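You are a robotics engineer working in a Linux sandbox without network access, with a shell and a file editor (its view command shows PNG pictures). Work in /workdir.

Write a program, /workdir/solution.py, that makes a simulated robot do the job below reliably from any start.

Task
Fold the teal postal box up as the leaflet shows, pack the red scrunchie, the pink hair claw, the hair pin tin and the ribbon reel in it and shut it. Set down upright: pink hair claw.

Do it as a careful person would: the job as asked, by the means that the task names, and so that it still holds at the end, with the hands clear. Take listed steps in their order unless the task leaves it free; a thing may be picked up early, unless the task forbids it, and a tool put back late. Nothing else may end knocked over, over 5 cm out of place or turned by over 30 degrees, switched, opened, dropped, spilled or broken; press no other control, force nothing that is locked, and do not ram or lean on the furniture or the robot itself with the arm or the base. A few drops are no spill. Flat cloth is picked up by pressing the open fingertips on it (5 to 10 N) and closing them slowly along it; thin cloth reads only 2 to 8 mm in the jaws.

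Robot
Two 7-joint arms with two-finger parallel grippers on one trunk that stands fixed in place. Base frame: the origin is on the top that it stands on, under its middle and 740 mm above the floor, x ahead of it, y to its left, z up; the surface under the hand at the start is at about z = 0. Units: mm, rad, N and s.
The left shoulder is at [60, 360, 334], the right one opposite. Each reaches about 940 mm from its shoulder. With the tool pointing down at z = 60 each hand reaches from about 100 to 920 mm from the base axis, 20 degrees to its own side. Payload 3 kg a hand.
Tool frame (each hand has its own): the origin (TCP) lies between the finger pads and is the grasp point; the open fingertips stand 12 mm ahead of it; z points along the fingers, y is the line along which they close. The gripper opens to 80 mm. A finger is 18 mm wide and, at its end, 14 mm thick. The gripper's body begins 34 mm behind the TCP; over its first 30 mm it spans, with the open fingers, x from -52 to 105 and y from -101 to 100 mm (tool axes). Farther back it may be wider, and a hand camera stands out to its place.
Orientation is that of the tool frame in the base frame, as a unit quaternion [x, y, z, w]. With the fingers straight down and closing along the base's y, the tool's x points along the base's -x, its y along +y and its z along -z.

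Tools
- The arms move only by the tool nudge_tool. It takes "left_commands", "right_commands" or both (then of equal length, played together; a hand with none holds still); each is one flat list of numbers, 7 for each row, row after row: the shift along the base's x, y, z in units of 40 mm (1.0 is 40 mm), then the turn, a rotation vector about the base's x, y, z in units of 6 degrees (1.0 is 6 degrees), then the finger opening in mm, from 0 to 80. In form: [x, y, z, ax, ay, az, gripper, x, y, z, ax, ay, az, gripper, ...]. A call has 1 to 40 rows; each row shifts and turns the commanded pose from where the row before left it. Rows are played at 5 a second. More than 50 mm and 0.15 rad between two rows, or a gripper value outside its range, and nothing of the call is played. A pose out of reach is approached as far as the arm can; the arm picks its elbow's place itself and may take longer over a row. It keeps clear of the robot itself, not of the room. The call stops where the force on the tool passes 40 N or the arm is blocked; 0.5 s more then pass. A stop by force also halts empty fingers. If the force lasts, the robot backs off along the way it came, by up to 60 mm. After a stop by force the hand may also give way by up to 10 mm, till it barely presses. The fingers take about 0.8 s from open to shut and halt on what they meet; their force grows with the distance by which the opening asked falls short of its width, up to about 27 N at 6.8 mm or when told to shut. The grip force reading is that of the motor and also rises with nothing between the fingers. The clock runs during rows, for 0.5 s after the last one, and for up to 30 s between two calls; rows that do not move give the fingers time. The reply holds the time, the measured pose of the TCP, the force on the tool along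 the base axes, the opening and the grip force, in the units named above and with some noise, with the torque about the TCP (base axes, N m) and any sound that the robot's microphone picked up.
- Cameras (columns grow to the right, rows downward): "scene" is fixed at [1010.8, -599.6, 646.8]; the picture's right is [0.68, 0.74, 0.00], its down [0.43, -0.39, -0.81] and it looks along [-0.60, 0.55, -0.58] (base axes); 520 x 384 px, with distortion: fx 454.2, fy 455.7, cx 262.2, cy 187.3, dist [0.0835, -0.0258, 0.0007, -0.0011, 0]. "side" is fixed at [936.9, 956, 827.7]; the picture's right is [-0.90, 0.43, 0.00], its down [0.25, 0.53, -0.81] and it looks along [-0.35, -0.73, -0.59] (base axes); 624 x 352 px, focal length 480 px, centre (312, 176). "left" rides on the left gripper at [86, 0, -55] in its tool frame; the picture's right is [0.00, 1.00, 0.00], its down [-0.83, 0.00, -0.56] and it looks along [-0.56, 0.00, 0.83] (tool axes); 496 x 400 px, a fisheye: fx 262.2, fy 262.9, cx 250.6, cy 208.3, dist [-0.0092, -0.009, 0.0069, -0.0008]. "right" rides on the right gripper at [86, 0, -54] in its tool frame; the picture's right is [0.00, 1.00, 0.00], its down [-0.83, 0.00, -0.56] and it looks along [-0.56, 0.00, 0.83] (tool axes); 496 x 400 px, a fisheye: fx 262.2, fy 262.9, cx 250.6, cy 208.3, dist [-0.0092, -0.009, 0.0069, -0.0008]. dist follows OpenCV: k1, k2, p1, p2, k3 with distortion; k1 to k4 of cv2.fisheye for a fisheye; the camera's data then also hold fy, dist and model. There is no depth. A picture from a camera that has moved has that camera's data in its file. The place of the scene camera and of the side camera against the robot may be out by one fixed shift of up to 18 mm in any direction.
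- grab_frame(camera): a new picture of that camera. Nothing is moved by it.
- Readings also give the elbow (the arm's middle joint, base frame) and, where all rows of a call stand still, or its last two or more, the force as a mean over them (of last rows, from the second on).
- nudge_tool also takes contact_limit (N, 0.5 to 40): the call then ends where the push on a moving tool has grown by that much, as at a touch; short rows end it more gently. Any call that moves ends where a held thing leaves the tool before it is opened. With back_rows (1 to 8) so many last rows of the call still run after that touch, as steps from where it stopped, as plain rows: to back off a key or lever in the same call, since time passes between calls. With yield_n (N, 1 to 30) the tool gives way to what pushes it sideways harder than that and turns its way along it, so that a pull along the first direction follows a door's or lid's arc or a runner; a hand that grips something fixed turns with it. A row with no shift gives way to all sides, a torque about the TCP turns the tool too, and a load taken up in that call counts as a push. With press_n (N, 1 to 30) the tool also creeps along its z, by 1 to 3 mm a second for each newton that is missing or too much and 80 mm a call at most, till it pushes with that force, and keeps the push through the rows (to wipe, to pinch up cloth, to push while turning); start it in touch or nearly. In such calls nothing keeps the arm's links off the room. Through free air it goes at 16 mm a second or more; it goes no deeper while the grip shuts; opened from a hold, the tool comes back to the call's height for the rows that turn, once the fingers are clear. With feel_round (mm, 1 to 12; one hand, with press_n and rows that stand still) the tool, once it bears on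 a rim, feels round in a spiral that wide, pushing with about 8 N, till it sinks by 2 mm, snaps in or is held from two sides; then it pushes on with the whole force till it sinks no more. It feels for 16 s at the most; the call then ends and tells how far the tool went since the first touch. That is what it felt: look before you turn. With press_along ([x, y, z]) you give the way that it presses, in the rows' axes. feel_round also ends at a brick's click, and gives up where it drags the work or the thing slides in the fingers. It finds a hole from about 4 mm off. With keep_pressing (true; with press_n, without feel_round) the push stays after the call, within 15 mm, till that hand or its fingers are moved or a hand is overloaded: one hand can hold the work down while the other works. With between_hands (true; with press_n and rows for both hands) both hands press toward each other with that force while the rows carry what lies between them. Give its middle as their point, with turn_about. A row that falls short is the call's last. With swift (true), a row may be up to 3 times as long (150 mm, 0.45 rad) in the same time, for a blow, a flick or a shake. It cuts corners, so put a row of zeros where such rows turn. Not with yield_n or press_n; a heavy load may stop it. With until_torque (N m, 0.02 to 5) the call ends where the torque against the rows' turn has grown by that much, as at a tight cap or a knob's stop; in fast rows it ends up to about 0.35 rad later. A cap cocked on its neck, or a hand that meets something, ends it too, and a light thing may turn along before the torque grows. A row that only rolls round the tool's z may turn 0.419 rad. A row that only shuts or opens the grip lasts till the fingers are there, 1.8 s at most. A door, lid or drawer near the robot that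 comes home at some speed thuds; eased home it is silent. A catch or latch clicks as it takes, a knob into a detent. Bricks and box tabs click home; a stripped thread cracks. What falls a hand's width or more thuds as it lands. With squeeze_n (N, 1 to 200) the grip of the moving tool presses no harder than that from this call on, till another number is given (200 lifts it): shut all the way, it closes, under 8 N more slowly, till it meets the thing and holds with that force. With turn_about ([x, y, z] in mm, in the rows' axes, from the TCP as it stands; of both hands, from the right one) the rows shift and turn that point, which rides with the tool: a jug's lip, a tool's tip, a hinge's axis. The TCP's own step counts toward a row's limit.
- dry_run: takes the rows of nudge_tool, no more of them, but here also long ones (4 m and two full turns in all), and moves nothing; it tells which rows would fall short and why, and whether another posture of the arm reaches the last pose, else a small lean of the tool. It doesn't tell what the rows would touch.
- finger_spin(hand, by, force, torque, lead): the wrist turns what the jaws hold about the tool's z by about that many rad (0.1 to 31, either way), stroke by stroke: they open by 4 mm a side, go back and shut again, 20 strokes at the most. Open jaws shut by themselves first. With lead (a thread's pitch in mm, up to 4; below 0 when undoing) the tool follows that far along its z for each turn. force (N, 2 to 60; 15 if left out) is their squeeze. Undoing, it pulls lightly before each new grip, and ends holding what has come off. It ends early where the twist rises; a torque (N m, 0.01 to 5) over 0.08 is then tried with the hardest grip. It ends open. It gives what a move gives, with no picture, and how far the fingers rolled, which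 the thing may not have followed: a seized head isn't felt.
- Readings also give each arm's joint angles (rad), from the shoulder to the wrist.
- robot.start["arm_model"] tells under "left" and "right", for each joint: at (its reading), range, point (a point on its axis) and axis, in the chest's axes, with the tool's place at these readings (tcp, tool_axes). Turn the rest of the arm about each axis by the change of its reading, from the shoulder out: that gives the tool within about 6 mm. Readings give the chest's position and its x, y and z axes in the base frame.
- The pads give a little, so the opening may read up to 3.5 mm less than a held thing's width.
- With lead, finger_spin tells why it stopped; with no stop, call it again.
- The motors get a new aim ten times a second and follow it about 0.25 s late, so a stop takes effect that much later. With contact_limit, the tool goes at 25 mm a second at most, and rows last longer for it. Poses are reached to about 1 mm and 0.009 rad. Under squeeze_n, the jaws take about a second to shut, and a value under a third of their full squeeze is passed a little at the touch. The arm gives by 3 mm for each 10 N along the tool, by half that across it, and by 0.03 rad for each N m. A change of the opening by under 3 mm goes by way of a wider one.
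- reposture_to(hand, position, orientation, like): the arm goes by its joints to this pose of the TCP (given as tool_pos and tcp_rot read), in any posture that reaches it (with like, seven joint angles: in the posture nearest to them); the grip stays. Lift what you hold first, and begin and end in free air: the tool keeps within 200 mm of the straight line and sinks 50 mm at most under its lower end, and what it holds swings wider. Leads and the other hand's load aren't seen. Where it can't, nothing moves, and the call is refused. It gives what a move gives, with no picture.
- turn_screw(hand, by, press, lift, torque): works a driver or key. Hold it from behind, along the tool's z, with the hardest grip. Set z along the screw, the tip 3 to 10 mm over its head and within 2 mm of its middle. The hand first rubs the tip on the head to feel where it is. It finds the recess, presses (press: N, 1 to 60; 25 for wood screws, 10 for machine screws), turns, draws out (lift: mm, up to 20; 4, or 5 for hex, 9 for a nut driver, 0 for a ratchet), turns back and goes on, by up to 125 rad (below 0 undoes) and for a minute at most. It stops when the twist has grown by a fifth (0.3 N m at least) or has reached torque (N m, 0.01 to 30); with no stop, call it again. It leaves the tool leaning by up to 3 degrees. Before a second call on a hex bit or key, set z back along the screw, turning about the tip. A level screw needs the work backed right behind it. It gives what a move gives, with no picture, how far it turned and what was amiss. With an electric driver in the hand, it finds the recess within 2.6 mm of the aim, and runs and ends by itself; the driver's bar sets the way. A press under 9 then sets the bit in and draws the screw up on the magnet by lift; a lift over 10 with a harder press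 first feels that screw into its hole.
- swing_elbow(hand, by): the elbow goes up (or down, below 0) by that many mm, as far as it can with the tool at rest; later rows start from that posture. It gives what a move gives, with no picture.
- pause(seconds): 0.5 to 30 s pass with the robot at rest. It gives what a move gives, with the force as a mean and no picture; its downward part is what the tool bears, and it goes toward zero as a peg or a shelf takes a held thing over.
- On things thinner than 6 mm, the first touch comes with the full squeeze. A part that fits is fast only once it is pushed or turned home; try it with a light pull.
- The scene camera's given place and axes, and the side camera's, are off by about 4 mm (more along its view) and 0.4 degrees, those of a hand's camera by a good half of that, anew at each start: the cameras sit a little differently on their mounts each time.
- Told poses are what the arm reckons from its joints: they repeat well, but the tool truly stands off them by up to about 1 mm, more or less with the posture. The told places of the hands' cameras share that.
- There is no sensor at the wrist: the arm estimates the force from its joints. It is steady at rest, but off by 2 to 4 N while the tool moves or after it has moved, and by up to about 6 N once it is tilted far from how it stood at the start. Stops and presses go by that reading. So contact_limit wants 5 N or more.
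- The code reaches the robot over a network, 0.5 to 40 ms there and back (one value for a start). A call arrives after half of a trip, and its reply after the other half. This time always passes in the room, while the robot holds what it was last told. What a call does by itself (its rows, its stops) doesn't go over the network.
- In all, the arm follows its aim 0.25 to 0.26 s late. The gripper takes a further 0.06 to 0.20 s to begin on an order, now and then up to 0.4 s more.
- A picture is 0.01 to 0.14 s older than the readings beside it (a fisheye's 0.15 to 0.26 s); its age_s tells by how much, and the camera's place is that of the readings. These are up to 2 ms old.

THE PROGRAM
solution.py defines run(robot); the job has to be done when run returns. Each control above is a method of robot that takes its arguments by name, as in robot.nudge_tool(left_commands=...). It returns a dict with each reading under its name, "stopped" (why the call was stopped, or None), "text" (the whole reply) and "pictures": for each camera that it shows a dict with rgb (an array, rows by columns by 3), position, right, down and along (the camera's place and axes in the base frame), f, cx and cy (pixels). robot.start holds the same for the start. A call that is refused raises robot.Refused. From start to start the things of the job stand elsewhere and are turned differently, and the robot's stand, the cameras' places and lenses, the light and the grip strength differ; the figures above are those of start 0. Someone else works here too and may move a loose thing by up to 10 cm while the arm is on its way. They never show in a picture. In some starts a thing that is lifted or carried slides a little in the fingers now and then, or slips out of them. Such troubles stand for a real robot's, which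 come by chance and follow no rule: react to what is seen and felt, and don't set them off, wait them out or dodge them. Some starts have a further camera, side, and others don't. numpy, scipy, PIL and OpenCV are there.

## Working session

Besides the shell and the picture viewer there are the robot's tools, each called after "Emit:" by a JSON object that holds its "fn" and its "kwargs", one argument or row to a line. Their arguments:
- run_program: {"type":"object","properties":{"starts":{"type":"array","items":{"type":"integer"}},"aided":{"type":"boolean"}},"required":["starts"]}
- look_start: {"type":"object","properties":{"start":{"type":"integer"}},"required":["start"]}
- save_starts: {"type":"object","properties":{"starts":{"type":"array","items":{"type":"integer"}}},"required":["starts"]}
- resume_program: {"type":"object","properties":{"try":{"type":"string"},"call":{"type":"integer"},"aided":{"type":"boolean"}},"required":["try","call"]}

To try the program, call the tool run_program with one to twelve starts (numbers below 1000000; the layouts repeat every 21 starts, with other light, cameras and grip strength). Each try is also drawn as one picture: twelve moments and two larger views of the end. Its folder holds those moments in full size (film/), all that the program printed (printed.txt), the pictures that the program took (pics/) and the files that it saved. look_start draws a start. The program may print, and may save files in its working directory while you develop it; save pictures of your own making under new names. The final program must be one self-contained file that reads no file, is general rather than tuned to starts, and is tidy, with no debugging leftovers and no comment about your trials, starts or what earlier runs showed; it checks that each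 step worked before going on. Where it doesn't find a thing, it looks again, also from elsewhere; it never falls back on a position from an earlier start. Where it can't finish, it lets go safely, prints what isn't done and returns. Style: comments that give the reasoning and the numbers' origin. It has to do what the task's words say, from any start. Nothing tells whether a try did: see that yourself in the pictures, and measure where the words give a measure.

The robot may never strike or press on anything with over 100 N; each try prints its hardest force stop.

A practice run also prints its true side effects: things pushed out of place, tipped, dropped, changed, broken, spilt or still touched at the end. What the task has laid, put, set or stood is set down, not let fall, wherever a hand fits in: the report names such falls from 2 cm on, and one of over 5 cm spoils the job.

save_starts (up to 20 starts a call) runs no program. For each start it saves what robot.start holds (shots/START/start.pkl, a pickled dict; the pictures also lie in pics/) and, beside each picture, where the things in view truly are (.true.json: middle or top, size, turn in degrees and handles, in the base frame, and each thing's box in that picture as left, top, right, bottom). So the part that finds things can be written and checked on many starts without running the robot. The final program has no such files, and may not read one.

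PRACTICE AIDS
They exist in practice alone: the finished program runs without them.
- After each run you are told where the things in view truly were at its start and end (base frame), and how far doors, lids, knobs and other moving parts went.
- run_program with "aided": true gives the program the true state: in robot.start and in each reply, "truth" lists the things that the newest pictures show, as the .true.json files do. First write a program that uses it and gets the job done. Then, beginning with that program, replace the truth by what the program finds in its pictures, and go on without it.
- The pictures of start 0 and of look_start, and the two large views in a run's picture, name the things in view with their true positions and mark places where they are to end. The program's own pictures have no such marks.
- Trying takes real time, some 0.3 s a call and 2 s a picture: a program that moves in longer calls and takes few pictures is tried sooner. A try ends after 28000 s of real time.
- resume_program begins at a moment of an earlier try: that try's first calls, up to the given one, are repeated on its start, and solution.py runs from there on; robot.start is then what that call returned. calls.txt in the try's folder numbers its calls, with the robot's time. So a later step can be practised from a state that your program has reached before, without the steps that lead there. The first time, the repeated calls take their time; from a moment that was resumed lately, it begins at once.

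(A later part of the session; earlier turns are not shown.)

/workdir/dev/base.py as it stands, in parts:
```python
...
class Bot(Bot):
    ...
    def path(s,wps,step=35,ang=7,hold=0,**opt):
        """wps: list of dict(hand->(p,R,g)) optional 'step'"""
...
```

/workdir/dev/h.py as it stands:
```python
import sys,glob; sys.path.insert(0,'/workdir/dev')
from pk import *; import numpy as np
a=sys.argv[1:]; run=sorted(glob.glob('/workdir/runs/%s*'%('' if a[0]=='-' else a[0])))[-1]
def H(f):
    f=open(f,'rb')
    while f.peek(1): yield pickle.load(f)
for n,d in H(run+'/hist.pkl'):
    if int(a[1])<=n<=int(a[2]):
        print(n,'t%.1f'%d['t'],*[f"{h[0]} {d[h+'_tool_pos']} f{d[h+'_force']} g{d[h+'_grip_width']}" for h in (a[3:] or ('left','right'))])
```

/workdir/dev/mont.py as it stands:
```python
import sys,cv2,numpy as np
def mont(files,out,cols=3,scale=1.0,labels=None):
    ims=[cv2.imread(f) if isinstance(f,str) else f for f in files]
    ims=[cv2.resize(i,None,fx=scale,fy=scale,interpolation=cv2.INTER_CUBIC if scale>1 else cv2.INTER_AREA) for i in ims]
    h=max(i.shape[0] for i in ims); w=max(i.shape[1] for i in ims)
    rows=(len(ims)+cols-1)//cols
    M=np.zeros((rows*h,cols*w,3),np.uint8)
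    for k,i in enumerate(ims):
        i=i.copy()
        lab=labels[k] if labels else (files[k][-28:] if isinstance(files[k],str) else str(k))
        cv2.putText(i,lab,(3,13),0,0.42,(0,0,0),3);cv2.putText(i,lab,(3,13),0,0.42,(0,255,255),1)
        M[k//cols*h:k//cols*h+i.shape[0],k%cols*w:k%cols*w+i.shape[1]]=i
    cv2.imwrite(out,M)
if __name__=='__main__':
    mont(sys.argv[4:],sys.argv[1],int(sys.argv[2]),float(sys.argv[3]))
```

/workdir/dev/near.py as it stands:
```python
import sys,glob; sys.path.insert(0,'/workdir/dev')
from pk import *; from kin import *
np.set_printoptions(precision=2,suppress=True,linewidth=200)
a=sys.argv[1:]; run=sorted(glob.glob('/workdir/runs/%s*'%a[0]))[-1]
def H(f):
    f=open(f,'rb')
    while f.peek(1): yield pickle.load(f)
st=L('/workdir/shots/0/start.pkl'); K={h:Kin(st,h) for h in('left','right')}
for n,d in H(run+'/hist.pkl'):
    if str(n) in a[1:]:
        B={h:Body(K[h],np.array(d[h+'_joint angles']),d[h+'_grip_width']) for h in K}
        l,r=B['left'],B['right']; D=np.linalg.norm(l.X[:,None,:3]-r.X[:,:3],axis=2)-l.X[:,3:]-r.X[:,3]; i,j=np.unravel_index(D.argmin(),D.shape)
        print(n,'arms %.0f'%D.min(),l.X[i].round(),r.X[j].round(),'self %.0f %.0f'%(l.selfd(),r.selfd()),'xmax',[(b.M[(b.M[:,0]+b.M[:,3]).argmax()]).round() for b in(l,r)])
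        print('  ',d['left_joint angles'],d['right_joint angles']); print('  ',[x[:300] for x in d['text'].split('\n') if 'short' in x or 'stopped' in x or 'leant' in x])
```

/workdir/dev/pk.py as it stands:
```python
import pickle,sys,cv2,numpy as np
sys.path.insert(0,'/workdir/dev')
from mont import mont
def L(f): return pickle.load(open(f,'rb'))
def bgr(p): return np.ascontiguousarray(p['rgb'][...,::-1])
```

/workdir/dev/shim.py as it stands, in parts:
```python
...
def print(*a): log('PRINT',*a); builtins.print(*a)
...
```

```bash
cd /workdir && python3 dev/near.py 087_start19 270 271 272 273 274 275 276 277 | grep -v '^   \[\]' | cut -c1-125; echo; python3 dev/near.py 088_start40 255 256 257 258 259 | grep -v '^   \[\]'| cut -c1-125; echo; python3 dev/near.py 088_start13 192 194 195 | grep -v '^   \[\]'| cut -c1-125;  python3 dev/h.py 088_start13 192 195; python3 dev/h.py 088_start6 346 356 right; python3 dev/h.py 088_start6 388 395 right
```

```text
270 arms 387 [441. 152. 202.   0.] [ 558. -211.  139.    0.] self 234 280 xmax [array([576., 241., 266.,  18.]), array([ 703.
   [0.126, 0.066, 0.14, 2.567, -0.016, 0.508, -0.499] [-0.719, 0.585, 0.73, 2.328, -0.361, 0.087, -0.571]
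271 arms 391 [441. 152. 218.   0.] [ 467. -296.  215.   58.] self 234 281 xmax [array([576., 241., 267.,  18.]), array([ 702.
   [0.126, 0.065, 0.14, 2.567, -0.017, 0.508, -0.499] [-0.562, 0.698, 0.555, 2.281, -0.396, -0.021, -0.559]
272 arms 35 [ 404. -234.  187.    0.] [ 467. -295.  216.   58.] self 389 281 xmax [array([ 540., -145.,  204.,   18.]), array
   [0.677, 0.653, 0.239, 1.841, -0.227, 0.67, 0.264] [-0.562, 0.696, 0.557, 2.281, -0.394, -0.021, -0.557]
273 arms 1 [ 498. -191.  241.   54.] [ 467. -296.  215.   58.] self 442 281 xmax [array([ 580., -190.,  158.,   18.]), array(
   [0.724, 0.899, 0.209, 1.517, -0.239, 0.752, 0.257] [-0.565, 0.698, 0.559, 2.281, -0.396, -0.017, -0.559]
274 arms 21 [ 418. -241.  186.    0.] [ 467. -296.  216.   58.] self 401 281 xmax [array([ 554., -151.,  204.,   18.]), array
   [0.681, 0.686, 0.23, 1.778, -0.227, 0.7, 0.26] [-0.564, 0.696, 0.557, 2.281, -0.396, -0.019, -0.559]
275 arms 105 [ 514. -118.  114.    0.] [ 553. -216.  108.    0.] self 391 281 xmax [array([653., -32., 204.,  18.]), array([ 
   [0.457, 0.651, 0.209, 1.836, -0.204, 0.677, 0.003] [-0.564, 0.698, 0.557, 2.281, -0.396, -0.019, -0.559]
276 arms 56 [ 563. -157.   94.    0.] [ 559. -212.   83.    0.] self 442 281 xmax [array([699., -67., 157.,  18.]), array([ 7
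   [0.497, 0.894, 0.188, 1.524, -0.213, 0.747, -0.003] [-0.564, 0.696, 0.555, 2.281, -0.396, -0.019, -0.559]
277 arms 93 [ 521. -129.  114.    0.] [ 553. -216.  108.    0.] self 400 281 xmax [array([659., -42., 204.,  18.]), array([ 7
   [0.468, 0.679, 0.208, 1.787, -0.204, 0.695, 0.01] [-0.564, 0.696, 0.557, 2.281, -0.396, -0.019, -0.559]

255 arms 359 [397. 188. 350.  58.] [ 481. -275.  283.   58.] self 234 294 xmax [array([576., 244., 267.,  18.]), array([ 704.
   [1.147, 0.096, -0.864, 2.567, 0.155, 0.517, -0.628] [-0.625, 0.541, 0.684, 2.337, -0.066, 0.075, -0.791]
256 arms 368 [397. 188. 351.  58.] [ 482. -273.  226.   58.] self 234 297 xmax [array([577., 244., 267.,  18.]), array([ 704.
   [1.147, 0.096, -0.864, 2.566, 0.154, 0.517, -0.627] [-0.508, 0.679, 0.555, 2.288, -0.103, -0.026, -0.798]
257 arms 25 [ 461. -145.  225.   47.] [ 482. -273.  226.   58.] self 402 298 xmax [array([ 543., -144.,  204.,   18.]), array
   [1.321, 0.703, -0.452, 1.82, 0.442, 0.723, -0.152] [-0.508, 0.679, 0.555, 2.286, -0.103, -0.024, -0.798]
258 arms -2 [ 485. -165.  242.   54.] [ 482. -274.  226.   58.] self 431 298 xmax [array([ 567., -164.,  159.,   18.]), array
   [1.26, 0.869, -0.417, 1.649, 0.483, 0.728, -0.169] [-0.508, 0.679, 0.553, 2.286, -0.103, -0.024, -0.798]
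   ['left hand out of reach, approached as far as the arm can: row 10 (row 10: the arm would meet the other arm; short by 6.0
259 arms -2 [ 485. -165.  242.   54.] [ 482. -274.  226.   58.] self 431 298 xmax [array([ 567., -164.,  159.,   18.]), array
   [1.26, 0.869, -0.417, 1.649, 0.483, 0.728, -0.169] [-0.508, 0.679, 0.553, 2.286, -0.103, -0.024, -0.798]
   ['left hand out of reach, approached as far as the arm can: row 1 (row 1: the arm would meet the other arm; short by 11.0 

192 arms 118 [472. 283. 350.  58.] [528. 117. 341.   0.] self 283 408 xmax [array([676., 350., 211.,   0.]), array([616.,  69
   [-0.244, 0.201, 0.269, 2.375, -0.105, 0.579, -3.084] [0.897, 0.332, -0.291, 1.791, 0.232, 1.211, 0.562]
194 arms 2 [584. 173. 329.  58.] [575. 114. 331.   0.] self 394 407 xmax [array([696., 213., 326.,  47.]), array([616.,  69.,
   [-0.031, 0.593, 0.293, 1.843, -0.101, 1.103, -2.89] [0.897, 0.332, -0.291, 1.792, 0.232, 1.211, 0.564]
195 arms 0 [584. 173. 329.  58.] [575. 115. 328.   0.] self 394 407 xmax [array([696., 213., 326.,  47.]), array([616.,  70.,
   [-0.031, 0.592, 0.293, 1.845, -0.101, 1.101, -2.89] [0.899, 0.335, -0.29, 1.794, 0.232, 1.204, 0.567]
   ['right hand out of reach, approached as far as the arm can: row 2 (row 2: the arm would meet the other arm; short by 22.0
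192 t406.5 l [565.7, 343.6, 142.7] f[1.6, -1.7, -1.3] g80.1 r [531.2, 14.1, 262.8] f[0.9, -1.4, 0.3] g80.1
194 t408.5 l [605.6, 217.2, 98.7] f[2.4, 1.1, 0.4] g80.1 r [531.2, 14.1, 262.8] f[-0.4, -0.4, -0.6] g80.1
195 t409.9 l [605.6, 217.2, 98.7] f[1.7, 1.0, 0.1] g80.1 r [529.6, 16.5, 259.4] f[0.0, -0.7, 0.5] g0.0
348 t769.4 r [180.7, 136.2, 57.6] f[-0.1, -0.2, 0.4] g63.6
349 t770.7 r [180.0, 135.8, 24.1] f[-0.7, 0.2, 0.3] g63.6
350 t772.2 r [179.9, 135.7, 24.0] f[-0.6, 0.0, 0.2] g45.0
351 t776.4 r [446.5, -6.6, 83.2] f[0.9, -1.4, -0.6] g0.0
352 t777.5 r [446.5, -6.4, 83.5] f[1.0, -1.2, -0.3] g0.0
353 t778.8 r [446.4, -6.2, 112.2] f[-0.6, -3.6, 0.5] g14.1
355 t781.4 r [447.8, 28.2, 149.6] f[0.5, 0.7, 1.2] g79.6
389 t821.7 r [176.5, 219.4, 57.1] f[-0.6, 0.4, -0.5] g64.0
390 t823.0 r [176.2, 218.3, 24.2] f[0.0, -0.2, 0.0] g64.0
391 t824.8 r [176.3, 218.3, 24.2] f[-0.1, -0.2, -0.1] g43.7
392 t830.7 r [526.0, -0.9, 61.5] f[1.2, -0.3, 3.4] g43.7
393 t831.8 r [525.0, -1.6, 61.6] f[1.2, 0.6, 1.9] g43.7
394 t833.5 r [524.3, -2.6, 114.2] f[0.6, 1.6, 0.6] g57.8
```

```bash
cd /workdir && cat dev/show.py; ls runs/088_start6/s3[3-9]*; python3 dev/h.py 088_start6 355 378 right | cut -c1-80; cat > tmp/t.py <<'E'
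import sys,glob; sys.path.insert(0,'/workdir/dev')
from pk import *
for f in sorted(glob.glob('runs/088_start6/s3[3-9]*.pkl')):
    T=L(f)[1]; print(f[-14:],[(T[k]['centre'],T[k]['yaw'],T[k].get('tilt')) for k in('teal postal box','ribbon reel')])
E
python3 tmp/t.py; python3 dev/show.py 088_start6 0.7 4 's3[5-9]*'
```

```text
import sys,glob; sys.path.insert(0,'/workdir/dev')
from pk import *; import cv2,numpy as np
# show.py [run] scale cols pattern... (pkl snaps or film frames)
a=sys.argv[1:]; run=sorted(glob.glob('/workdir/runs/%s*'%('' if a[0]=='-' else a[0])))[-1]; sc=float(a[1]); cols=int(a[2]); ims=[]
for p in a[3:]:
    crop=None
    if ':' in p: p,c=p.split(':'); crop=[int(x) for x in c.split(',')]
    for f in sorted(glob.glob(f'{run}/{p}')):
        im=np.ascontiguousarray(L(f)[0]['rgb'][:,:,::-1]) if f.endswith('pkl') else cv2.imread(f)
        if crop: im=im[crop[1]:crop[3],crop[0]:crop[2]]
        im=cv2.resize(im,None,fx=sc,fy=sc,interpolation=cv2.INTER_CUBIC if sc>1 else cv2.INTER_AREA); cv2.putText(im,f.split('/')[-1][:-4],(3,12),0,0.45,(0,255,255),1); ims.append(im)
h=max(i.shape[0] for i in ims); w=max(i.shape[1] for i in ims); out=np.zeros((h*-(-len(ims)//cols),w*min(cols,len(ims)),3),np.uint8)
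for k,i in enumerate(ims): out[k//cols*h:k//cols*h+i.shape[0],k%cols*w:k%cols*w+i.shape[1]]=i
cv2.imwrite('/workdir/tmp/a.png',out); print(out.shape)
runs/088_start6/s336_left.pkl
runs/088_start6/s338_right.pkl
runs/088_start6/s342_right.pkl
runs/088_start6/s346_right.pkl
runs/088_start6/s356_right.pkl
runs/088_start6/s359_right.pkl
runs/088_start6/s362_right.pkl
runs/088_start6/s365_right.pkl
runs/088_start6/s369_right.pkl
runs/088_start6/s379_right.pkl
runs/088_start6/s383_right.pkl
runs/088_start6/s387_right.pkl
runs/088_start6/s397_right.pkl
355 t781.4 r [447.8, 28.2, 149.6] f[0.5, 0.7, 1.2] g79.6
358 t783.1 r [448.1, 27.9, 260.5] f[-0.2, -1.1, 0.9] g79.6
361 t786.9 r [412.0, -4.5, 330.0] f[-0.6, 1.9, -0.8] g79.6
364 t793.1 r [482.1, -7.1, 330.4] f[0.3, 0.6, 0.3] g79.6
368 t797.1 r [358.7, 71.0, 99.0] f[1.1, 1.3, 0.2] g79.6
371 t798.2 r [365.7, 33.9, 56.6] f[-0.9, 1.2, 0.1] g63.6
372 t799.5 r [365.3, 33.7, 25.1] f[-1.3, 0.3, 1.1] g63.6
373 t805.6 r [365.3, 33.7, 25.1] f[-1.0, -0.6, 0.9] g46.9
374 t809.2 r [446.6, -6.4, 37.7] f[-1.3, 2.1, -0.4] g46.5
375 t810.7 r [447.4, -6.1, 25.0] f[-1.0, 1.5, 3.1] g46.2
376 t812.4 r [446.6, -6.6, 84.9] f[0.8, -0.1, 0.1] g55.3
378 t813.7 r [471.7, 19.1, 99.8] f[1.5, 1.7, 0.5] g80.0
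/s336_left.pkl [([483.0, 25.0, 2.0], -179.0, 0), ([181.0, 135.0, 15.0], -89.0, 0)]
s338_right.pkl [([483.0, 25.0, 2.0], -179.0, 0), ([181.0, 135.0, 15.0], -89.0, 0)]
s342_right.pkl [([483.0, 25.0, 2.0], -179.0, 0), ([181.0, 135.0, 15.0], -89.0, 0)]
s346_right.pkl [([483.0, 25.0, 2.0], -179.0, 0), ([181.0, 135.0, 15.0], -89.0, 0)]
s356_right.pkl [([483.0, 25.0, 2.0], -179.0, 0), ([365.0, 38.0, 11.0], -90.0, 0)]
s359_right.pkl [([483.0, 25.0, 2.0], -179.0, 0), ([365.0, 38.0, 11.0], -90.0, 0)]
s362_right.pkl [([483.0, 25.0, 2.0], -179.0, 0), ([365.0, 38.0, 11.0], -90.0, 0)]
s365_right.pkl [([483.0, 25.0, 2.0], -179.0, 0), ([365.0, 38.0, 11.0], -90.0, 0)]
s369_right.pkl [([483.0, 25.0, 2.0], -179.0, 0), ([365.0, 38.0, 11.0], -90.0, 0)]
s379_right.pkl [([521.0, -94.0, 2.0], 136.0, 0), ([447.0, -4.0, 11.0], -151.0, 0)]
s383_right.pkl [([521.0, -94.0, 2.0], 136.0, 0), ([447.0, -4.0, 11.0], -151.0, 0)]
s387_right.pkl [([521.0, -94.0, 2.0], 136.0, 0), ([447.0, -4.0, 11.0], -151.0, 0)]
s397_right.pkl [([525.0, -88.0, 2.0], 135.0, 0), ([447.0, -4.0, 11.0], -151.0, 0)]
(840, 1388, 3)
```

View /workdir/tmp/a.png

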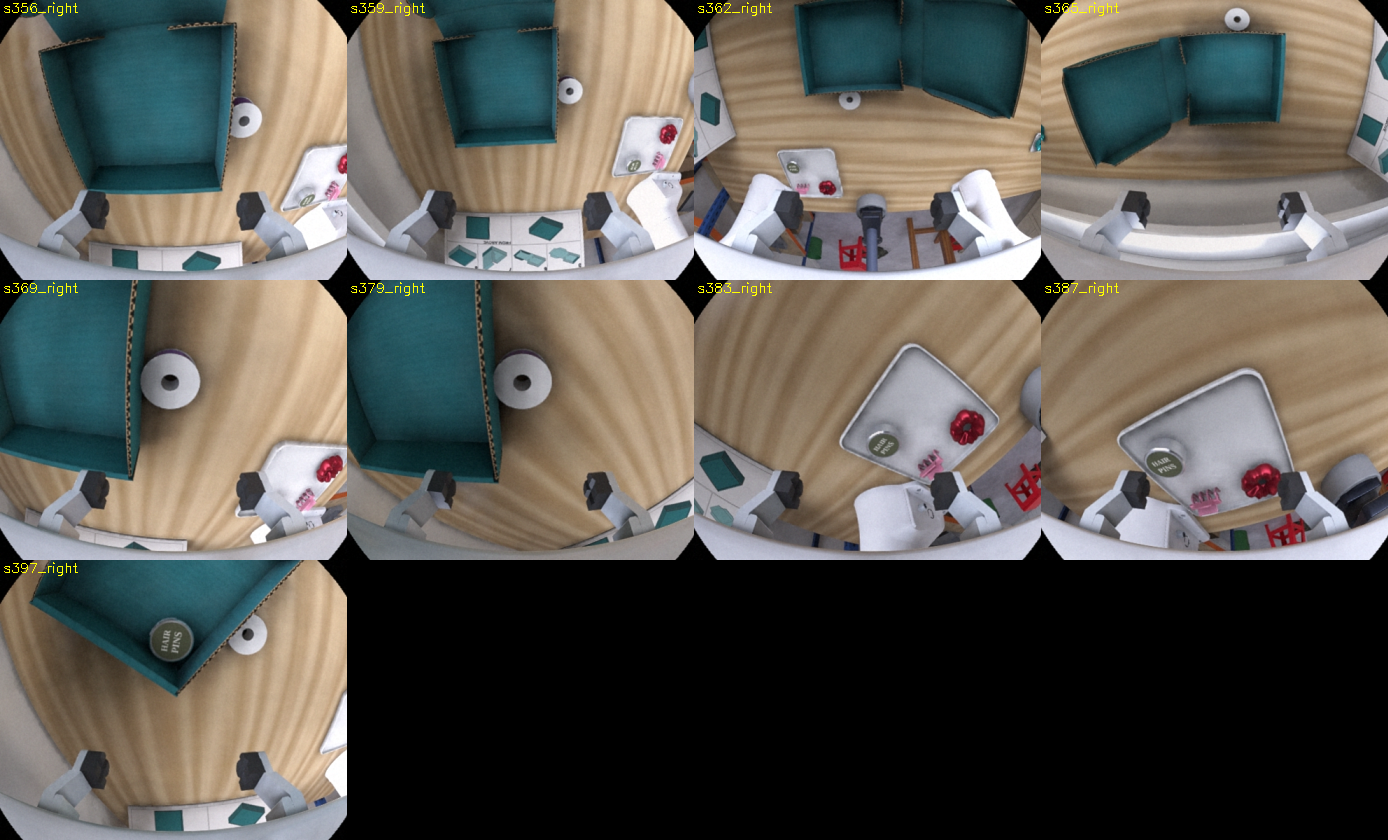

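```bash
cd /workdir && python3 dev/h.py 088_start13 177 187 | cut -c1-130; python3 dev/h.py 088_start14 178 188 | cut -c1-130; python3 dev/h.py 088_start14 200 210 | cut -c1-130;  python3 dev/show.py 088_start14 0.9 3 's175*' 's218*' 's211*'
```

```text
177 t383.5 l [601.3, 215.4, 17.3] f[-1.8, 1.2, 19.9] g79.8 r [412.3, 211.0, 77.5] f[-1.6, -1.1, 0.1] g0.0
178 t384.6 l [601.3, 215.4, 17.3] f[-1.5, 1.3, 19.9] g79.8 r [400.4, 224.3, 15.4] f[-0.4, -0.3, 1.5] g0.0
179 t387.1 l [601.3, 215.4, 17.3] f[-1.4, 1.7, 20.0] g79.8 r [397.9, 223.9, 12.0] f[-1.3, -2.0, 4.9] g0.0
180 t388.4 l [601.4, 215.4, 17.3] f[-1.6, 1.5, 20.1] g79.8 r [397.6, 223.7, 12.3] f[-0.8, 0.4, -0.1] g0.0
181 t389.7 l [602.4, 215.1, 17.3] f[2.4, 0.7, 17.6] g79.8 r [403.8, 224.2, 12.3] f[-8.9, -0.3, 3.0] g0.0
182 t391.0 l [603.4, 214.9, 17.1] f[6.5, -0.4, 15.2] g79.8 r [405.4, 224.7, 12.3] f[-13.7, 0.2, 4.0] g0.0
183 t393.8 l [606.7, 215.3, 18.9] f[11.7, -0.8, 13.7] g80.1 r [412.1, 224.9, 40.6] f[-16.5, 1.0, 0.1] g0.0
184 t394.6 l [603.5, 215.4, 17.7] f[-0.1, -0.7, 1.9] g80.1 r [410.6, 224.5, 40.1] f[-1.3, -0.4, 0.8] g0.0
185 t396.5 l [604.4, 215.3, 17.3] f[-7.7, 0.4, 20.8] g80.1 r [410.5, 224.3, 39.9] f[-1.9, -0.7, 0.2] g0.0
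186 t397.2 l [604.4, 215.3, 17.3] f[-7.7, 0.3, 20.8] g80.1 r [398.6, 224.2, 41.8] f[-0.9, 0.9, 0.1] g0.0
187 t398.3 l [604.4, 215.3, 17.3] f[-7.9, 0.4, 20.7] g80.1 r [398.5, 223.8, 86.9] f[-0.6, 0.0, -1.4] g0.0
178 t385.2 l [575.9, 255.8, 17.2] f[1.2, 3.1, 20.4] g80.0 r [391.6, 217.9, 76.6] f[-1.2, -1.4, -0.4] g0.0
179 t386.5 l [575.9, 255.8, 17.2] f[1.2, 3.0, 20.2] g80.0 r [374.7, 226.8, 16.0] f[-1.0, -0.7, 0.3] g0.0
180 t389.0 l [575.9, 255.8, 17.2] f[1.0, 3.2, 20.5] g80.0 r [375.1, 226.9, 12.3] f[-2.3, -2.2, 4.8] g0.0
181 t390.3 l [575.9, 255.8, 17.2] f[0.9, 3.0, 20.8] g80.0 r [375.1, 226.8, 12.4] f[-0.8, -1.0, -0.1] g0.0
182 t391.6 l [576.0, 255.8, 17.2] f[1.4, 3.0, 20.5] g80.0 r [379.2, 227.7, 12.4] f[-9.2, -5.4, 3.2] g0.0
183 t392.9 l [576.4, 255.9, 17.1] f[2.7, 2.6, 19.4] g80.0 r [379.7, 228.1, 12.4] f[-12.8, -5.6, 3.8] g0.0
184 t395.6 l [580.0, 256.5, 18.9] f[10.7, 1.7, 16.7] g80.0 r [386.2, 229.9, 40.6] f[-18.3, -4.9, -2.7] g0.0
185 t396.4 l [577.2, 255.9, 17.3] f[-0.6, 0.2, 2.2] g80.0 r [384.8, 230.0, 40.9] f[-1.4, -1.0, -0.1] g0.0
186 t398.4 l [577.3, 255.8, 16.9] f[-8.8, 1.4, 21.7] g80.0 r [385.3, 229.5, 40.4] f[-1.1, -0.6, -0.4] g0.0
187 t399.1 l [577.3, 255.8, 16.9] f[-8.7, 1.1, 21.7] g80.0 r [374.9, 226.0, 42.2] f[-0.1, -1.5, -0.9] g0.0
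188 t400.2 l [577.4, 255.7, 16.9] f[-8.8, 1.0, 21.5] g80.0 r [373.7, 227.0, 86.7] f[-0.3, -1.6, -1.8] g0.0
200 t420.4 l [578.6, 258.3, 17.1] f[-0.4, 2.4, 19.4] g80.0 r [393.4, 220.3, 77.1] f[-1.4, -1.1, 0.7] g0.0
201 t421.5 l [578.6, 258.3, 17.1] f[-0.3, 2.3, 19.2] g80.0 r [377.8, 226.2, 15.4] f[-1.2, -1.4, 0.4] g0.0
202 t423.8 l [578.6, 258.3, 17.1] f[-0.5, 2.6, 19.1] g80.0 r [378.4, 225.9, 12.2] f[-1.5, -4.9, 4.1] g0.0
203 t425.1 l [578.6, 258.3, 17.1] f[-0.6, 2.5, 19.1] g80.0 r [377.7, 226.6, 12.3] f[-1.6, -1.7, -0.5] g0.0
204 t426.5 l [578.6, 258.3, 17.1] f[-0.8, 2.3, 19.0] g80.0 r [380.9, 227.3, 12.5] f[-8.2, -2.3, 0.0] g0.0
205 t427.8 l [579.2, 258.2, 17.1] f[0.7, 2.1, 18.0] g80.0 r [381.6, 227.4, 12.3] f[-13.0, -3.8, 1.4] g0.0
206 t430.5 l [583.8, 259.1, 18.8] f[10.7, 2.2, 15.2] g80.0 r [388.5, 229.0, 39.4] f[-17.1, -5.9, -3.2] g0.0
207 t431.4 l [581.2, 258.1, 17.4] f[0.2, -0.6, 0.6] g80.0 r [386.7, 226.9, 41.4] f[-0.1, -1.3, -1.5] g0.0
208 t433.3 l [581.7, 258.0, 16.9] f[-9.6, 1.4, 22.0] g80.0 r [386.6, 226.8, 41.5] f[0.0, -1.5, -1.6] g0.0
209 t434.0 l [581.7, 258.0, 17.0] f[-9.6, 1.3, 21.6] g80.0 r [378.2, 225.9, 41.9] f[-0.2, -0.8, -1.1] g0.0
210 t435.1 l [581.8, 258.2, 16.8] f[-9.4, 1.3, 21.7] g80.0 r [377.2, 226.9, 87.1] f[-1.3, -1.7, -1.1] g0.0
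(360, 1338, 3)
```

View /workdir/tmp/a.png

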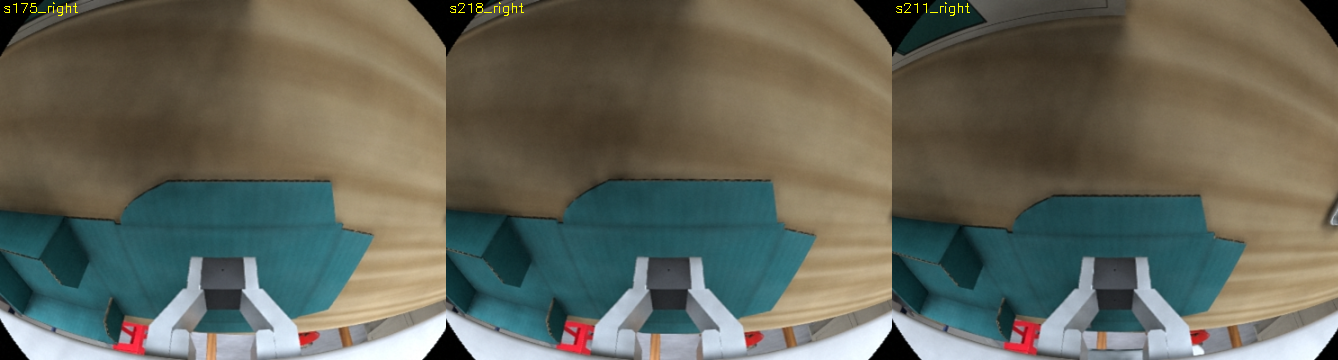

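```bash
cd /workdir && cat dev/ft.py | head -30; cat dev/vis.py
```

```text
# refit all logged measures
exec(open('/workdir/dev/vis.py').read()); import re,os
for f in ['/workdir/src/40_bench.py','/workdir/src/50_fold.py','/workdir/src/60_pack.py']: exec(open(f).read())
s=open('/workdir/dev/shim.py').read(); exec(s[:s.index('def _view')]); np.set_printoptions(precision=2)
E={}
for r in sorted(sum((glob.glob('/workdir/runs/%s*'%a) for a in sys.argv[1:]),[])):
    for l in open(r+'/log.txt'):
        m=re.match(r'#(\d+) t\d+ (\w+:\w+) \S+ box .* err (\S+) (\S+) \S+ (.*)',l)
        if not m or 'insist' in l or 'shut' in l: continue
        p,T,mo,b,A=L(glob.glob(r+'/s%03d_*'%int(m[1]))[0]); j=Bench.__new__(Bench); j.box=BoxFrame(*b); j.angles=A
        w=m[5].split()[:1]; names=[n for n in A if [n if isinstance(n,str) else n[0]]==w][-1:]; v=View(p,mo); GOOD_FIT=0
        j.measure(v,names,j.box); sh=fit_box([v],j.box,j.angles)[2][0]; f=true_frame(T); e=f.local(j.box.origin)[:2]
        E.setdefault(m[2],[]).append([*abs(e),abs(wrap(f.heading-j.box.heading)),sh])
for k,e in E.items(): print(k.ljust(18),len(e),np.mean(e,0),np.max(e,0)[:3],'%.2f'%np.min(e,0)[3])
import sys,glob,time; sys.path.insert(0,'/workdir/dev')
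from pk import *
for _f in sorted(glob.glob('/workdir/src/[0-3]*.py')): exec(compile(open(_f).read(),_f,'exec'))
np.set_printoptions(precision=2,suppress=True,linewidth=200)
def draw(view,box=None,angles={},leaf=None,sc=1):
    im=cv2.resize(bgr(view.picture),None,fx=sc,fy=sc,interpolation=cv2.INTER_CUBIC); P=lambda p:np.round(((view.project(p)+.5)*sc-.5)*16).astype(np.int32)
    if box:
        for o,_ in folded(angles): cv2.polylines(im,[P(box.place(o))],True,(0,0,255),1,cv2.LINE_AA,4)
    if leaf:
        c=np.array([(-210,-96.5,0),(210,-96.5,0),(210,56.5,265),(-210,56.5,265)]); cv2.polylines(im,[P(leaf.place(np.vstack([np.linspace(a,b,12) for a,b in zip(c,np.roll(c,-1,0))])))],True,(255,0,0),1,cv2.LINE_AA,4)
    return im
```

```bash
cd /workdir && wc -l src/* && cat src/00_core.py src/10_model.py
```

```text
  249 src/00_core.py
  113 src/10_model.py
  215 src/20_vision.py
   74 src/30_goods.py
  249 src/40_bench.py
  423 src/50_fold.py
  146 src/60_pack.py
   46 src/80_run.py
 1515 total
import re
from contextlib import suppress

import cv2
import numpy as np
from scipy import ndimage
from scipy.spatial.transform import Rotation

HANDS = ("left", "right")
UP = np.array([0.0, 0.0, 1.0])
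FINGERS_DOWN = np.diag([-1.0, 1.0, -1.0])
TIP_AHEAD, FINGER_WIDTH, FINGER_THICK, MAX_OPENING = 12.0, 18.0, 14.0, 80.0
MAX_ROWS = 40
ARM_FEET = {"left": np.array([60.0, 360.0, 0.0]), "right": np.array([60.0, -360.0, 0.0])}
POLE = np.array([-70.0, 0.0, 0.0])  # it stands between the arms
CAMERA = np.array([86.0, 0.0, -55.0])


class Halted(Exception):
    """A step was broken off on its way and may be tried again."""


class OutOfReach(Halted):
    """An arm fell short of its aim without touching anything."""


class Unfinished(Exception):
    """A step did not work and cannot be mended."""


def unit(v):
    v = np.asarray(v, float)
    return v / np.linalg.norm(v)


def turn(axis, degrees):
    return Rotation.from_rotvec(unit(axis) * np.radians(degrees)).as_matrix()


def sin(degrees):
    return np.sin(np.radians(degrees))


def cos(degrees):
    return np.cos(np.radians(degrees))


def level(degrees):
    return np.array([cos(degrees), sin(degrees), 0.0])


def bearing(v):
    return float(np.degrees(np.arctan2(v[1], v[0])))


def wrap(degrees, period=360.0):
    return (degrees + period / 2) % period - period / 2


class Pose:
    """A hand's aim: TCP, spin about the vertical, lean and finger opening.

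    Spin 0 has the camera toward the robot. It is never wrapped, so blending two poses turns the wrist the way
    that its last joint allows. The lean is a level vector, in degrees, toward where the wrist tips.
    """

    def __init__(self, tcp, spin, lean=(0, 0), opening=0.0):
        self.tcp = np.array(tcp, float)
        self.spin = float(spin)
        self.lean = np.array(lean[:2], float)
        self.opening = float(opening)
        tip = Rotation.from_rotvec(np.radians([-self.lean[1], self.lean[0], 0]))
        self.axes = tip.as_matrix() @ turn(UP, self.spin) @ FINGERS_DOWN

    @staticmethod
    def from_axes(tcp, axes, near_spin, opening):
        back = -axes[:, 2]
        aside = np.hypot(back[0], back[1])
        lean = back[:2] / max(aside, 1e-9) * np.degrees(np.arctan2(aside, back[2]))
        rest = Pose(tcp, 0, lean).axes.T @ axes
        return Pose(tcp, near_spin + wrap(-bearing(rest[:, 0]) - near_spin), lean, opening)

    @staticmethod
    def for_camera(place, spin, lean=30):
        """Puts the hand's camera at this place; at a lean of 34 degrees it looks straight down."""
        pose = Pose((0, 0, 0), spin, lean * level(spin), MAX_OPENING)
        return pose.but(place - pose.axes @ CAMERA)

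    def but(self, shift=(0, 0, 0), z=None, opening=None):
        tcp = self.tcp + shift
        tcp[2] = tcp[2] if z is None else z
        return Pose(tcp, self.spin, self.lean, self.opening if opening is None else opening)

    def blend(self, other, t):
        return Pose(self.tcp + t * (other.tcp - self.tcp), self.spin + t * (other.spin - self.spin),
                    self.lean + t * (other.lean - self.lean), other.opening)

    def tip_corners(self):
        side = self.opening / 2 + FINGER_THICK
        corners = [(x * FINGER_WIDTH / 2, y * side, TIP_AHEAD) for x in (-1, 1) for y in (-1, 1)]
        return self.tcp + np.array(corners) @ self.axes.T

    def height(self):
        return self.tip_corners()[:, 2].min()

    def tips_at(self, z):
        """The same pose with the lowest corner of the fingertips at this height."""
        return self.but(UP * (z - self.height()))

    def above(self, z):
        return self.tips_at(max(z, self.height()))


def as_rows(poses):
    """The commands that lead through these poses: shifts in units of 40 mm, turns in units of 6 degrees."""
    return [float(x) for a, b in zip(poses, poses[1:])
            for x in (*(b.tcp - a.tcp) / 40, *Rotation.from_matrix(b.axes @ a.axes.T).as_rotvec(degrees=True) / 6,
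                      b.opening)]


def easy_spin(hand, point):
    """The spin at which the wrist's last joint is in the middle of its range, 164 degrees either way."""
    return bearing(point - ARM_FEET[hand]) + (45 if hand == "right" else -45)


def kept_off(foot, pose, distance=330):
    """The pose, moved out from a foot if need be. Within 300 mm of its own, an arm swings out behind the table."""
    out = (pose.tcp - foot) * (1, 1, 0)
    return pose.but(unit(out) * max(distance - np.linalg.norm(out), 0))


class Arms:
    """Plays poses as rows of nudge_tool and keeps the commanded poses, on which the rows build."""

    def __init__(self, robot):
        self.robot = robot
        self.reading = robot.start
        self.clicks = 0
        self.aim = {}
        self.holding = {}  # the force of a hand that holds the board down
        for hand in HANDS:
            self.aim[hand] = Pose((0, 0, 0), 0, opening=np.clip(self.reading[hand + "_grip_width"], 0, MAX_OPENING))
            self.aim[hand] = self.measured(hand)

    def measured(self, hand):
        axes = Rotation.from_quat(self.reading[hand + "_tcp_rot"]).as_matrix()
        # The three joints that stand about upright tell on which of its turns the wrist is; the arms are mirrored.
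        joints = np.degrees(self.reading[hand + "_joint angles"]) * (1 if hand == "right" else -1)
        return Pose.from_axes(self.reading[hand + "_tool_pos"], axes, joints[0] + joints[2] - joints[6],
                              self.aim[hand].opening)

    def force(self, hand):
        return np.array(self.reading[hand + "_force"])

    def width(self, hand):
        return self.reading[hand + "_grip_width"]

    def play(self, paths, step=35.0, settle=0, free=False, carrying=False, restarts=4, **options):
        """Moves each hand through its poses (lists of equal length), step mm a row, then rests for settle rows.

        After a press the commanded pose lies deeper than the measured one, by an amount that is not told. A move
        that ends in free air says so with free, and the two are then taken to be the same again.
        """
        rows = {hand: [self.aim[hand]] for hand in paths}
        for goals in zip(*paths.values()):
            legs = [(rows[hand][-1], goal) for hand, goal in zip(paths, goals)]
            # 7 degrees a row stay under the 0.15 rad that a row may turn.
            count = max(max(np.linalg.norm(b.tcp - a.tcp) / step,
                            np.hypot(b.spin - a.spin, np.linalg.norm(b.lean - a.lean)) / 7.0, 1) for a, b in legs)
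            count = int(np.ceil(count - 1e-6))
            for hand, (a, b) in zip(paths, legs):
                rows[hand] += [a.blend(b, (i + 1) / count) for i in range(count)]
        for poses in rows.values():
            poses += poses[-1:] * settle
        commands = {hand + "_commands": as_rows(poses[:MAX_ROWS + 1]) for hand, poses in rows.items()}
        self.reading = self.robot.nudge_tool(**commands, **options)
        self.clicks += (self.reading.get("heard") or "").count("click")

        # A row that falls short ends the call too, but only the text tells of it.
        ended = re.search(r"(?:stopped in|the arm can:) row (\d+).*", self.reading["text"])
        played = int(ended[1]) if ended else MAX_ROWS
        for hand, poses in rows.items():
            self.aim[hand] = poses[:played + 1][-1]
            self.holding.pop(hand, None)
        stopped, halted = self.reading["stopped"], ended and not (restarts > 0 and self.harmless(ended[0], carrying))
        for hand in HANDS:
            if stopped or hand in rows and (ended or free or "press_n" in options):
                self.aim[hand] = self.measured(hand)
        if halted:
            raise (Halted if stopped else OutOfReach)(ended[0])
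        # A stop takes the push off a hand that holds the board down, and so does dodging the other arm.
        for hand, force in list(self.holding.items()):
            if stopped or self.force(hand)[2] < force / 3:
                self.aim[hand] = self.measured(hand)
                self.press(hand, force, settle=6, restarts=restarts - 1)
                self.holding[hand] = force
        if stopped:
            played -= 1
        elif ended and "press_n" in options:
            return
        rest = {hand: poses[played + 1:] for hand, poses in rows.items()}
        if any(rest.values()):
            self.play(rest, step, 0, free, carrying, restarts - bool(ended), **options)

    def harmless(self, report, carrying):
        """Whether a call that has ended early may be taken up again."""
        short = re.search(r"short by ([\d.]+) mm and ([\d.]+) rad", report)
        if short:
            return float(short[1]) < 8 and float(short[2]) < 0.05
        if "left the tool" in report:
            return not carrying
        # Fingertips that slip on the board give a jolt of force. A hand that has run into something lags its aim:
        # 40 N bend the arm by 6 mm or more.
        hand = HANDS["right hand" in report]
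        return np.linalg.norm(self.measured(hand).tcp - self.aim[hand].tcp) < 4

    def move(self, hand, *poses, **options):
        self.play({hand: poses}, **options)

    def press(self, hand, force, along=-UP, *poses, settle=4, **options):
        """Pushes with this force, where the hand stands or on its way through the poses."""
        self.move(hand, *(poses or [self.aim[hand]]), settle=settle, press_n=force,
                  press_along=[float(x) for x in along], **options)

    def reaches(self, hand, pose):
        """Whether the hand can come down on this pose from above."""
        way = [self.aim[hand].blend(pose.above(70), t) for t in np.linspace(0, 1, 5)] + [pose]
        return "every row is in reach" in self.robot.dry_run(**{hand + "_commands": as_rows(way)})["text"]

    def hover(self, goals, height=85):
        """Goes up, then over to above the goals, round the arms' feet. The walls of the box are 52 mm high."""
        ends = {hand: (self.aim[hand].above(height), goal.above(height)) for hand, goal in goals.items()}
        legs = 1 + int(max(np.linalg.norm(b.tcp - a.tcp) for a, b in ends.values()) / 105)
        self.play({hand: [a, *[kept_off(ARM_FEET[hand], a.blend(b, i / legs)) for i in range(1, legs)], b]
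                   for hand, (a, b) in ends.items()}, free=True, settle=1)

    def raise_elbow(self, hand):
        """An elbow sinks outward as its arm dodges the other one, and does not come back by itself."""
        joints, pose = self.reading[hand + "_joint angles"], self.aim[hand]
        if abs(joints[2]) < 0.8:
            return
        swing, spin = np.radians([bearing(pose.tcp - ARM_FEET[hand]), pose.spin]) * (1 if hand == "right" else -1)
        upright = [swing - 0.4, joints[1] * np.cos(joints[2]), 0.4, joints[3], 0, joints[5], swing - spin]
        try:
            self.reading = self.robot.reposture_to(hand=hand, position=pose.tcp.tolist(), like=list(map(float, upright)),
                                                   orientation=Rotation.from_matrix(pose.axes).as_quat().tolist())
            self.aim[hand] = self.measured(hand)
        except self.robot.Refused:
            pass  # There is no room for it here; the arm works on as it is.


# The blank, measured on overhead pictures. Box axes: origin under the middle of the bottom, v toward the lid,
# u across and away from the robot. The creases lie in the middle of the 3 mm board.
BOARD = 3.0
SIDE_U, WALL = 91.6, 49.7
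EAR_V = 93.3
FRONT_V, BACK_V, LID_V = -96.5, 96.6, 145.8
WING_U, WING = 87.2, 41.3
FLAP_V, FLAP = 328.6, 41.0
FAR, NEAR = 1, -1
BACK, FRONT = 1, -1


def blank_panels():
    """Each panel as (parent, a point of its crease, the way from the crease into it, points round its outline)."""
    def mirrored(*half):
        return [*half, *[(-u, v) for u, v in half[::-1]]]

    table = {
        "bottom": (None, (0, 0), (0, 1), mirrored((SIDE_U, FRONT_V), (SIDE_U, BACK_V))),
        "front": ("bottom", (0, FRONT_V), (0, -1), mirrored((SIDE_U, FRONT_V), (SIDE_U, -145.5))),
        "rim": ("front", (0, -145.5), (0, -1), mirrored((89, -145.5), (89, -152.3))),
        "inner": ("rim", (0, -152.3), (0, -1),
                  mirrored((89, -152.3), (85.7, -201), (68, -201), (66, -203.8), (35, -203.8), (33, -201))),
        "back": ("bottom", (0, BACK_V), (0, 1), mirrored((SIDE_U, BACK_V), (SIDE_U, LID_V))),
        "lid": ("back", (0, LID_V), (0, 1), mirrored((WING_U, LID_V), (WING_U, FLAP_V))),
        "flap": ("lid", (0, FLAP_V), (0, 1), mirrored((82, FLAP_V), (71, 370.2))),
    }
    for side in (FAR, NEAR):
        for name, parent, crease, out, outline in (
                (("side", side), "bottom", (SIDE_U, 0), (1, 0),
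                 [(SIDE_U, -EAR_V), (140.9, -EAR_V), (140.9, EAR_V), (SIDE_U, EAR_V)]),
                (("ear", side, FRONT), ("side", side), (0, -EAR_V), (0, -1),
                 [(94.3, -EAR_V), (139, -EAR_V), (139, -134), (130, -154.5), (94.3, -154.5)]),
                (("ear", side, BACK), ("side", side), (0, EAR_V), (0, 1),
                 [(94.3, EAR_V), (139, EAR_V), (139, 128), (130, 148.5), (94.3, 148.5)]),
                (("wing", side), "lid", (WING_U, 0), (1, 0),
                 [(WING_U, 152.5), (103, 161), (119, 177), (128.3, 197), (128.3, 306.5), (WING_U, 322.5)])):
            table[name] = (parent, *[np.multiply(x, (side, 1)) for x in (crease, out, outline)])
    panels = {}
    for name, (parent, crease, out, outline) in table.items():
        corners = np.c_[outline, np.full(len(outline), BOARD / 2)]
        points = [np.linspace(a, b, int(np.linalg.norm(b - a) / 4) + 1, endpoint=False)
                  for a, b in zip(corners, np.roll(corners, -1, 0))]
        panels[name] = (parent, np.array([*crease, BOARD / 2]), np.array([*out, 0.0]), np.vstack(points))
    return panels


PANELS = blank_panels()


def folded(angles):
    """The outline and the normal of each panel, in box axes, with the creases at these angles."""
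    placed, shapes = {None: (np.eye(3), np.zeros(3))}, []
    for name, (parent, crease, out, outline) in PANELS.items():
        axes, shift = placed[parent]
        fold = turn(np.cross(out, UP), angles.get(name, 0.0))
        axes, shift = placed[name] = axes @ fold, shift + axes @ (crease - fold @ crease)
        shapes.append((outline @ axes.T + shift, axes[:, 2]))
    return shapes


class Frame:
    """A place and a heading on the table. v is the heading's left."""

    def __init__(self, centre, heading):
        self.origin = np.array([centre[0], centre[1], 0.0])
        self.heading = float(heading)
        self.axes = turn(UP, heading)
        self.u, self.v = self.axes.T[:2]

    def way(self, direction):
        return np.asarray(direction, float) @ self.axes.T

    def place(self, point):
        return self.origin + self.way(point)

    def local(self, point):
        return (np.asarray(point, float) - self.origin) @ self.axes

    def toward(self, goal, shares):
        """The frames at these shares of the straight way to the goal."""
        return [type(self)(self.origin + t * (goal.origin - self.origin),
                           self.heading + t * wrap(goal.heading - self.heading)) for t in shares]

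    def near(self, other, distance, degrees):
        return np.linalg.norm(self.origin - other.origin) < distance and abs(wrap(self.heading - other.heading)) < degrees


class BoxFrame(Frame):
    """Box axes. With the lid to the robot's right they are mirrored, and the two hands swap their parts."""

    def __init__(self, centre, heading):
        super().__init__(centre, heading)
        self.mirror = 1 if self.v[1] > 0 else -1
        self.axes = self.axes * (self.mirror, 1, 1)
        self.u = self.axes[:, 0]
        self.front_hand, self.lid_hand = ("right", "left")[::self.mirror]
        # Where the robot stands askew, one arm reaches the box from the near side and the other from this end of it.
        self.skew = int(np.clip(round(bearing(self.u) * self.mirror / 50), FRONT, BACK))

    def pose(self, point, spin=0, lean=(0, 0), opening=0, lead=None):
        """A pose given in box axes. The point is the middle of the fingertips at the height of their lowest
        corner or, with lead, the corner or edge that leads in that direction."""
        pose = Pose((0, 0, 0), bearing(self.u) + self.mirror * spin, self.way([*lean, 0]), opening)
        corners = pose.tip_corners()
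        if lead is None:
            at = np.r_[corners.mean(0)[:2], corners[:, 2].min()]
        else:
            reach = corners @ self.way(lead)
            at = corners[reach > reach.max() - 0.5].mean(0)
        return pose.but(self.place(point) - at)
```

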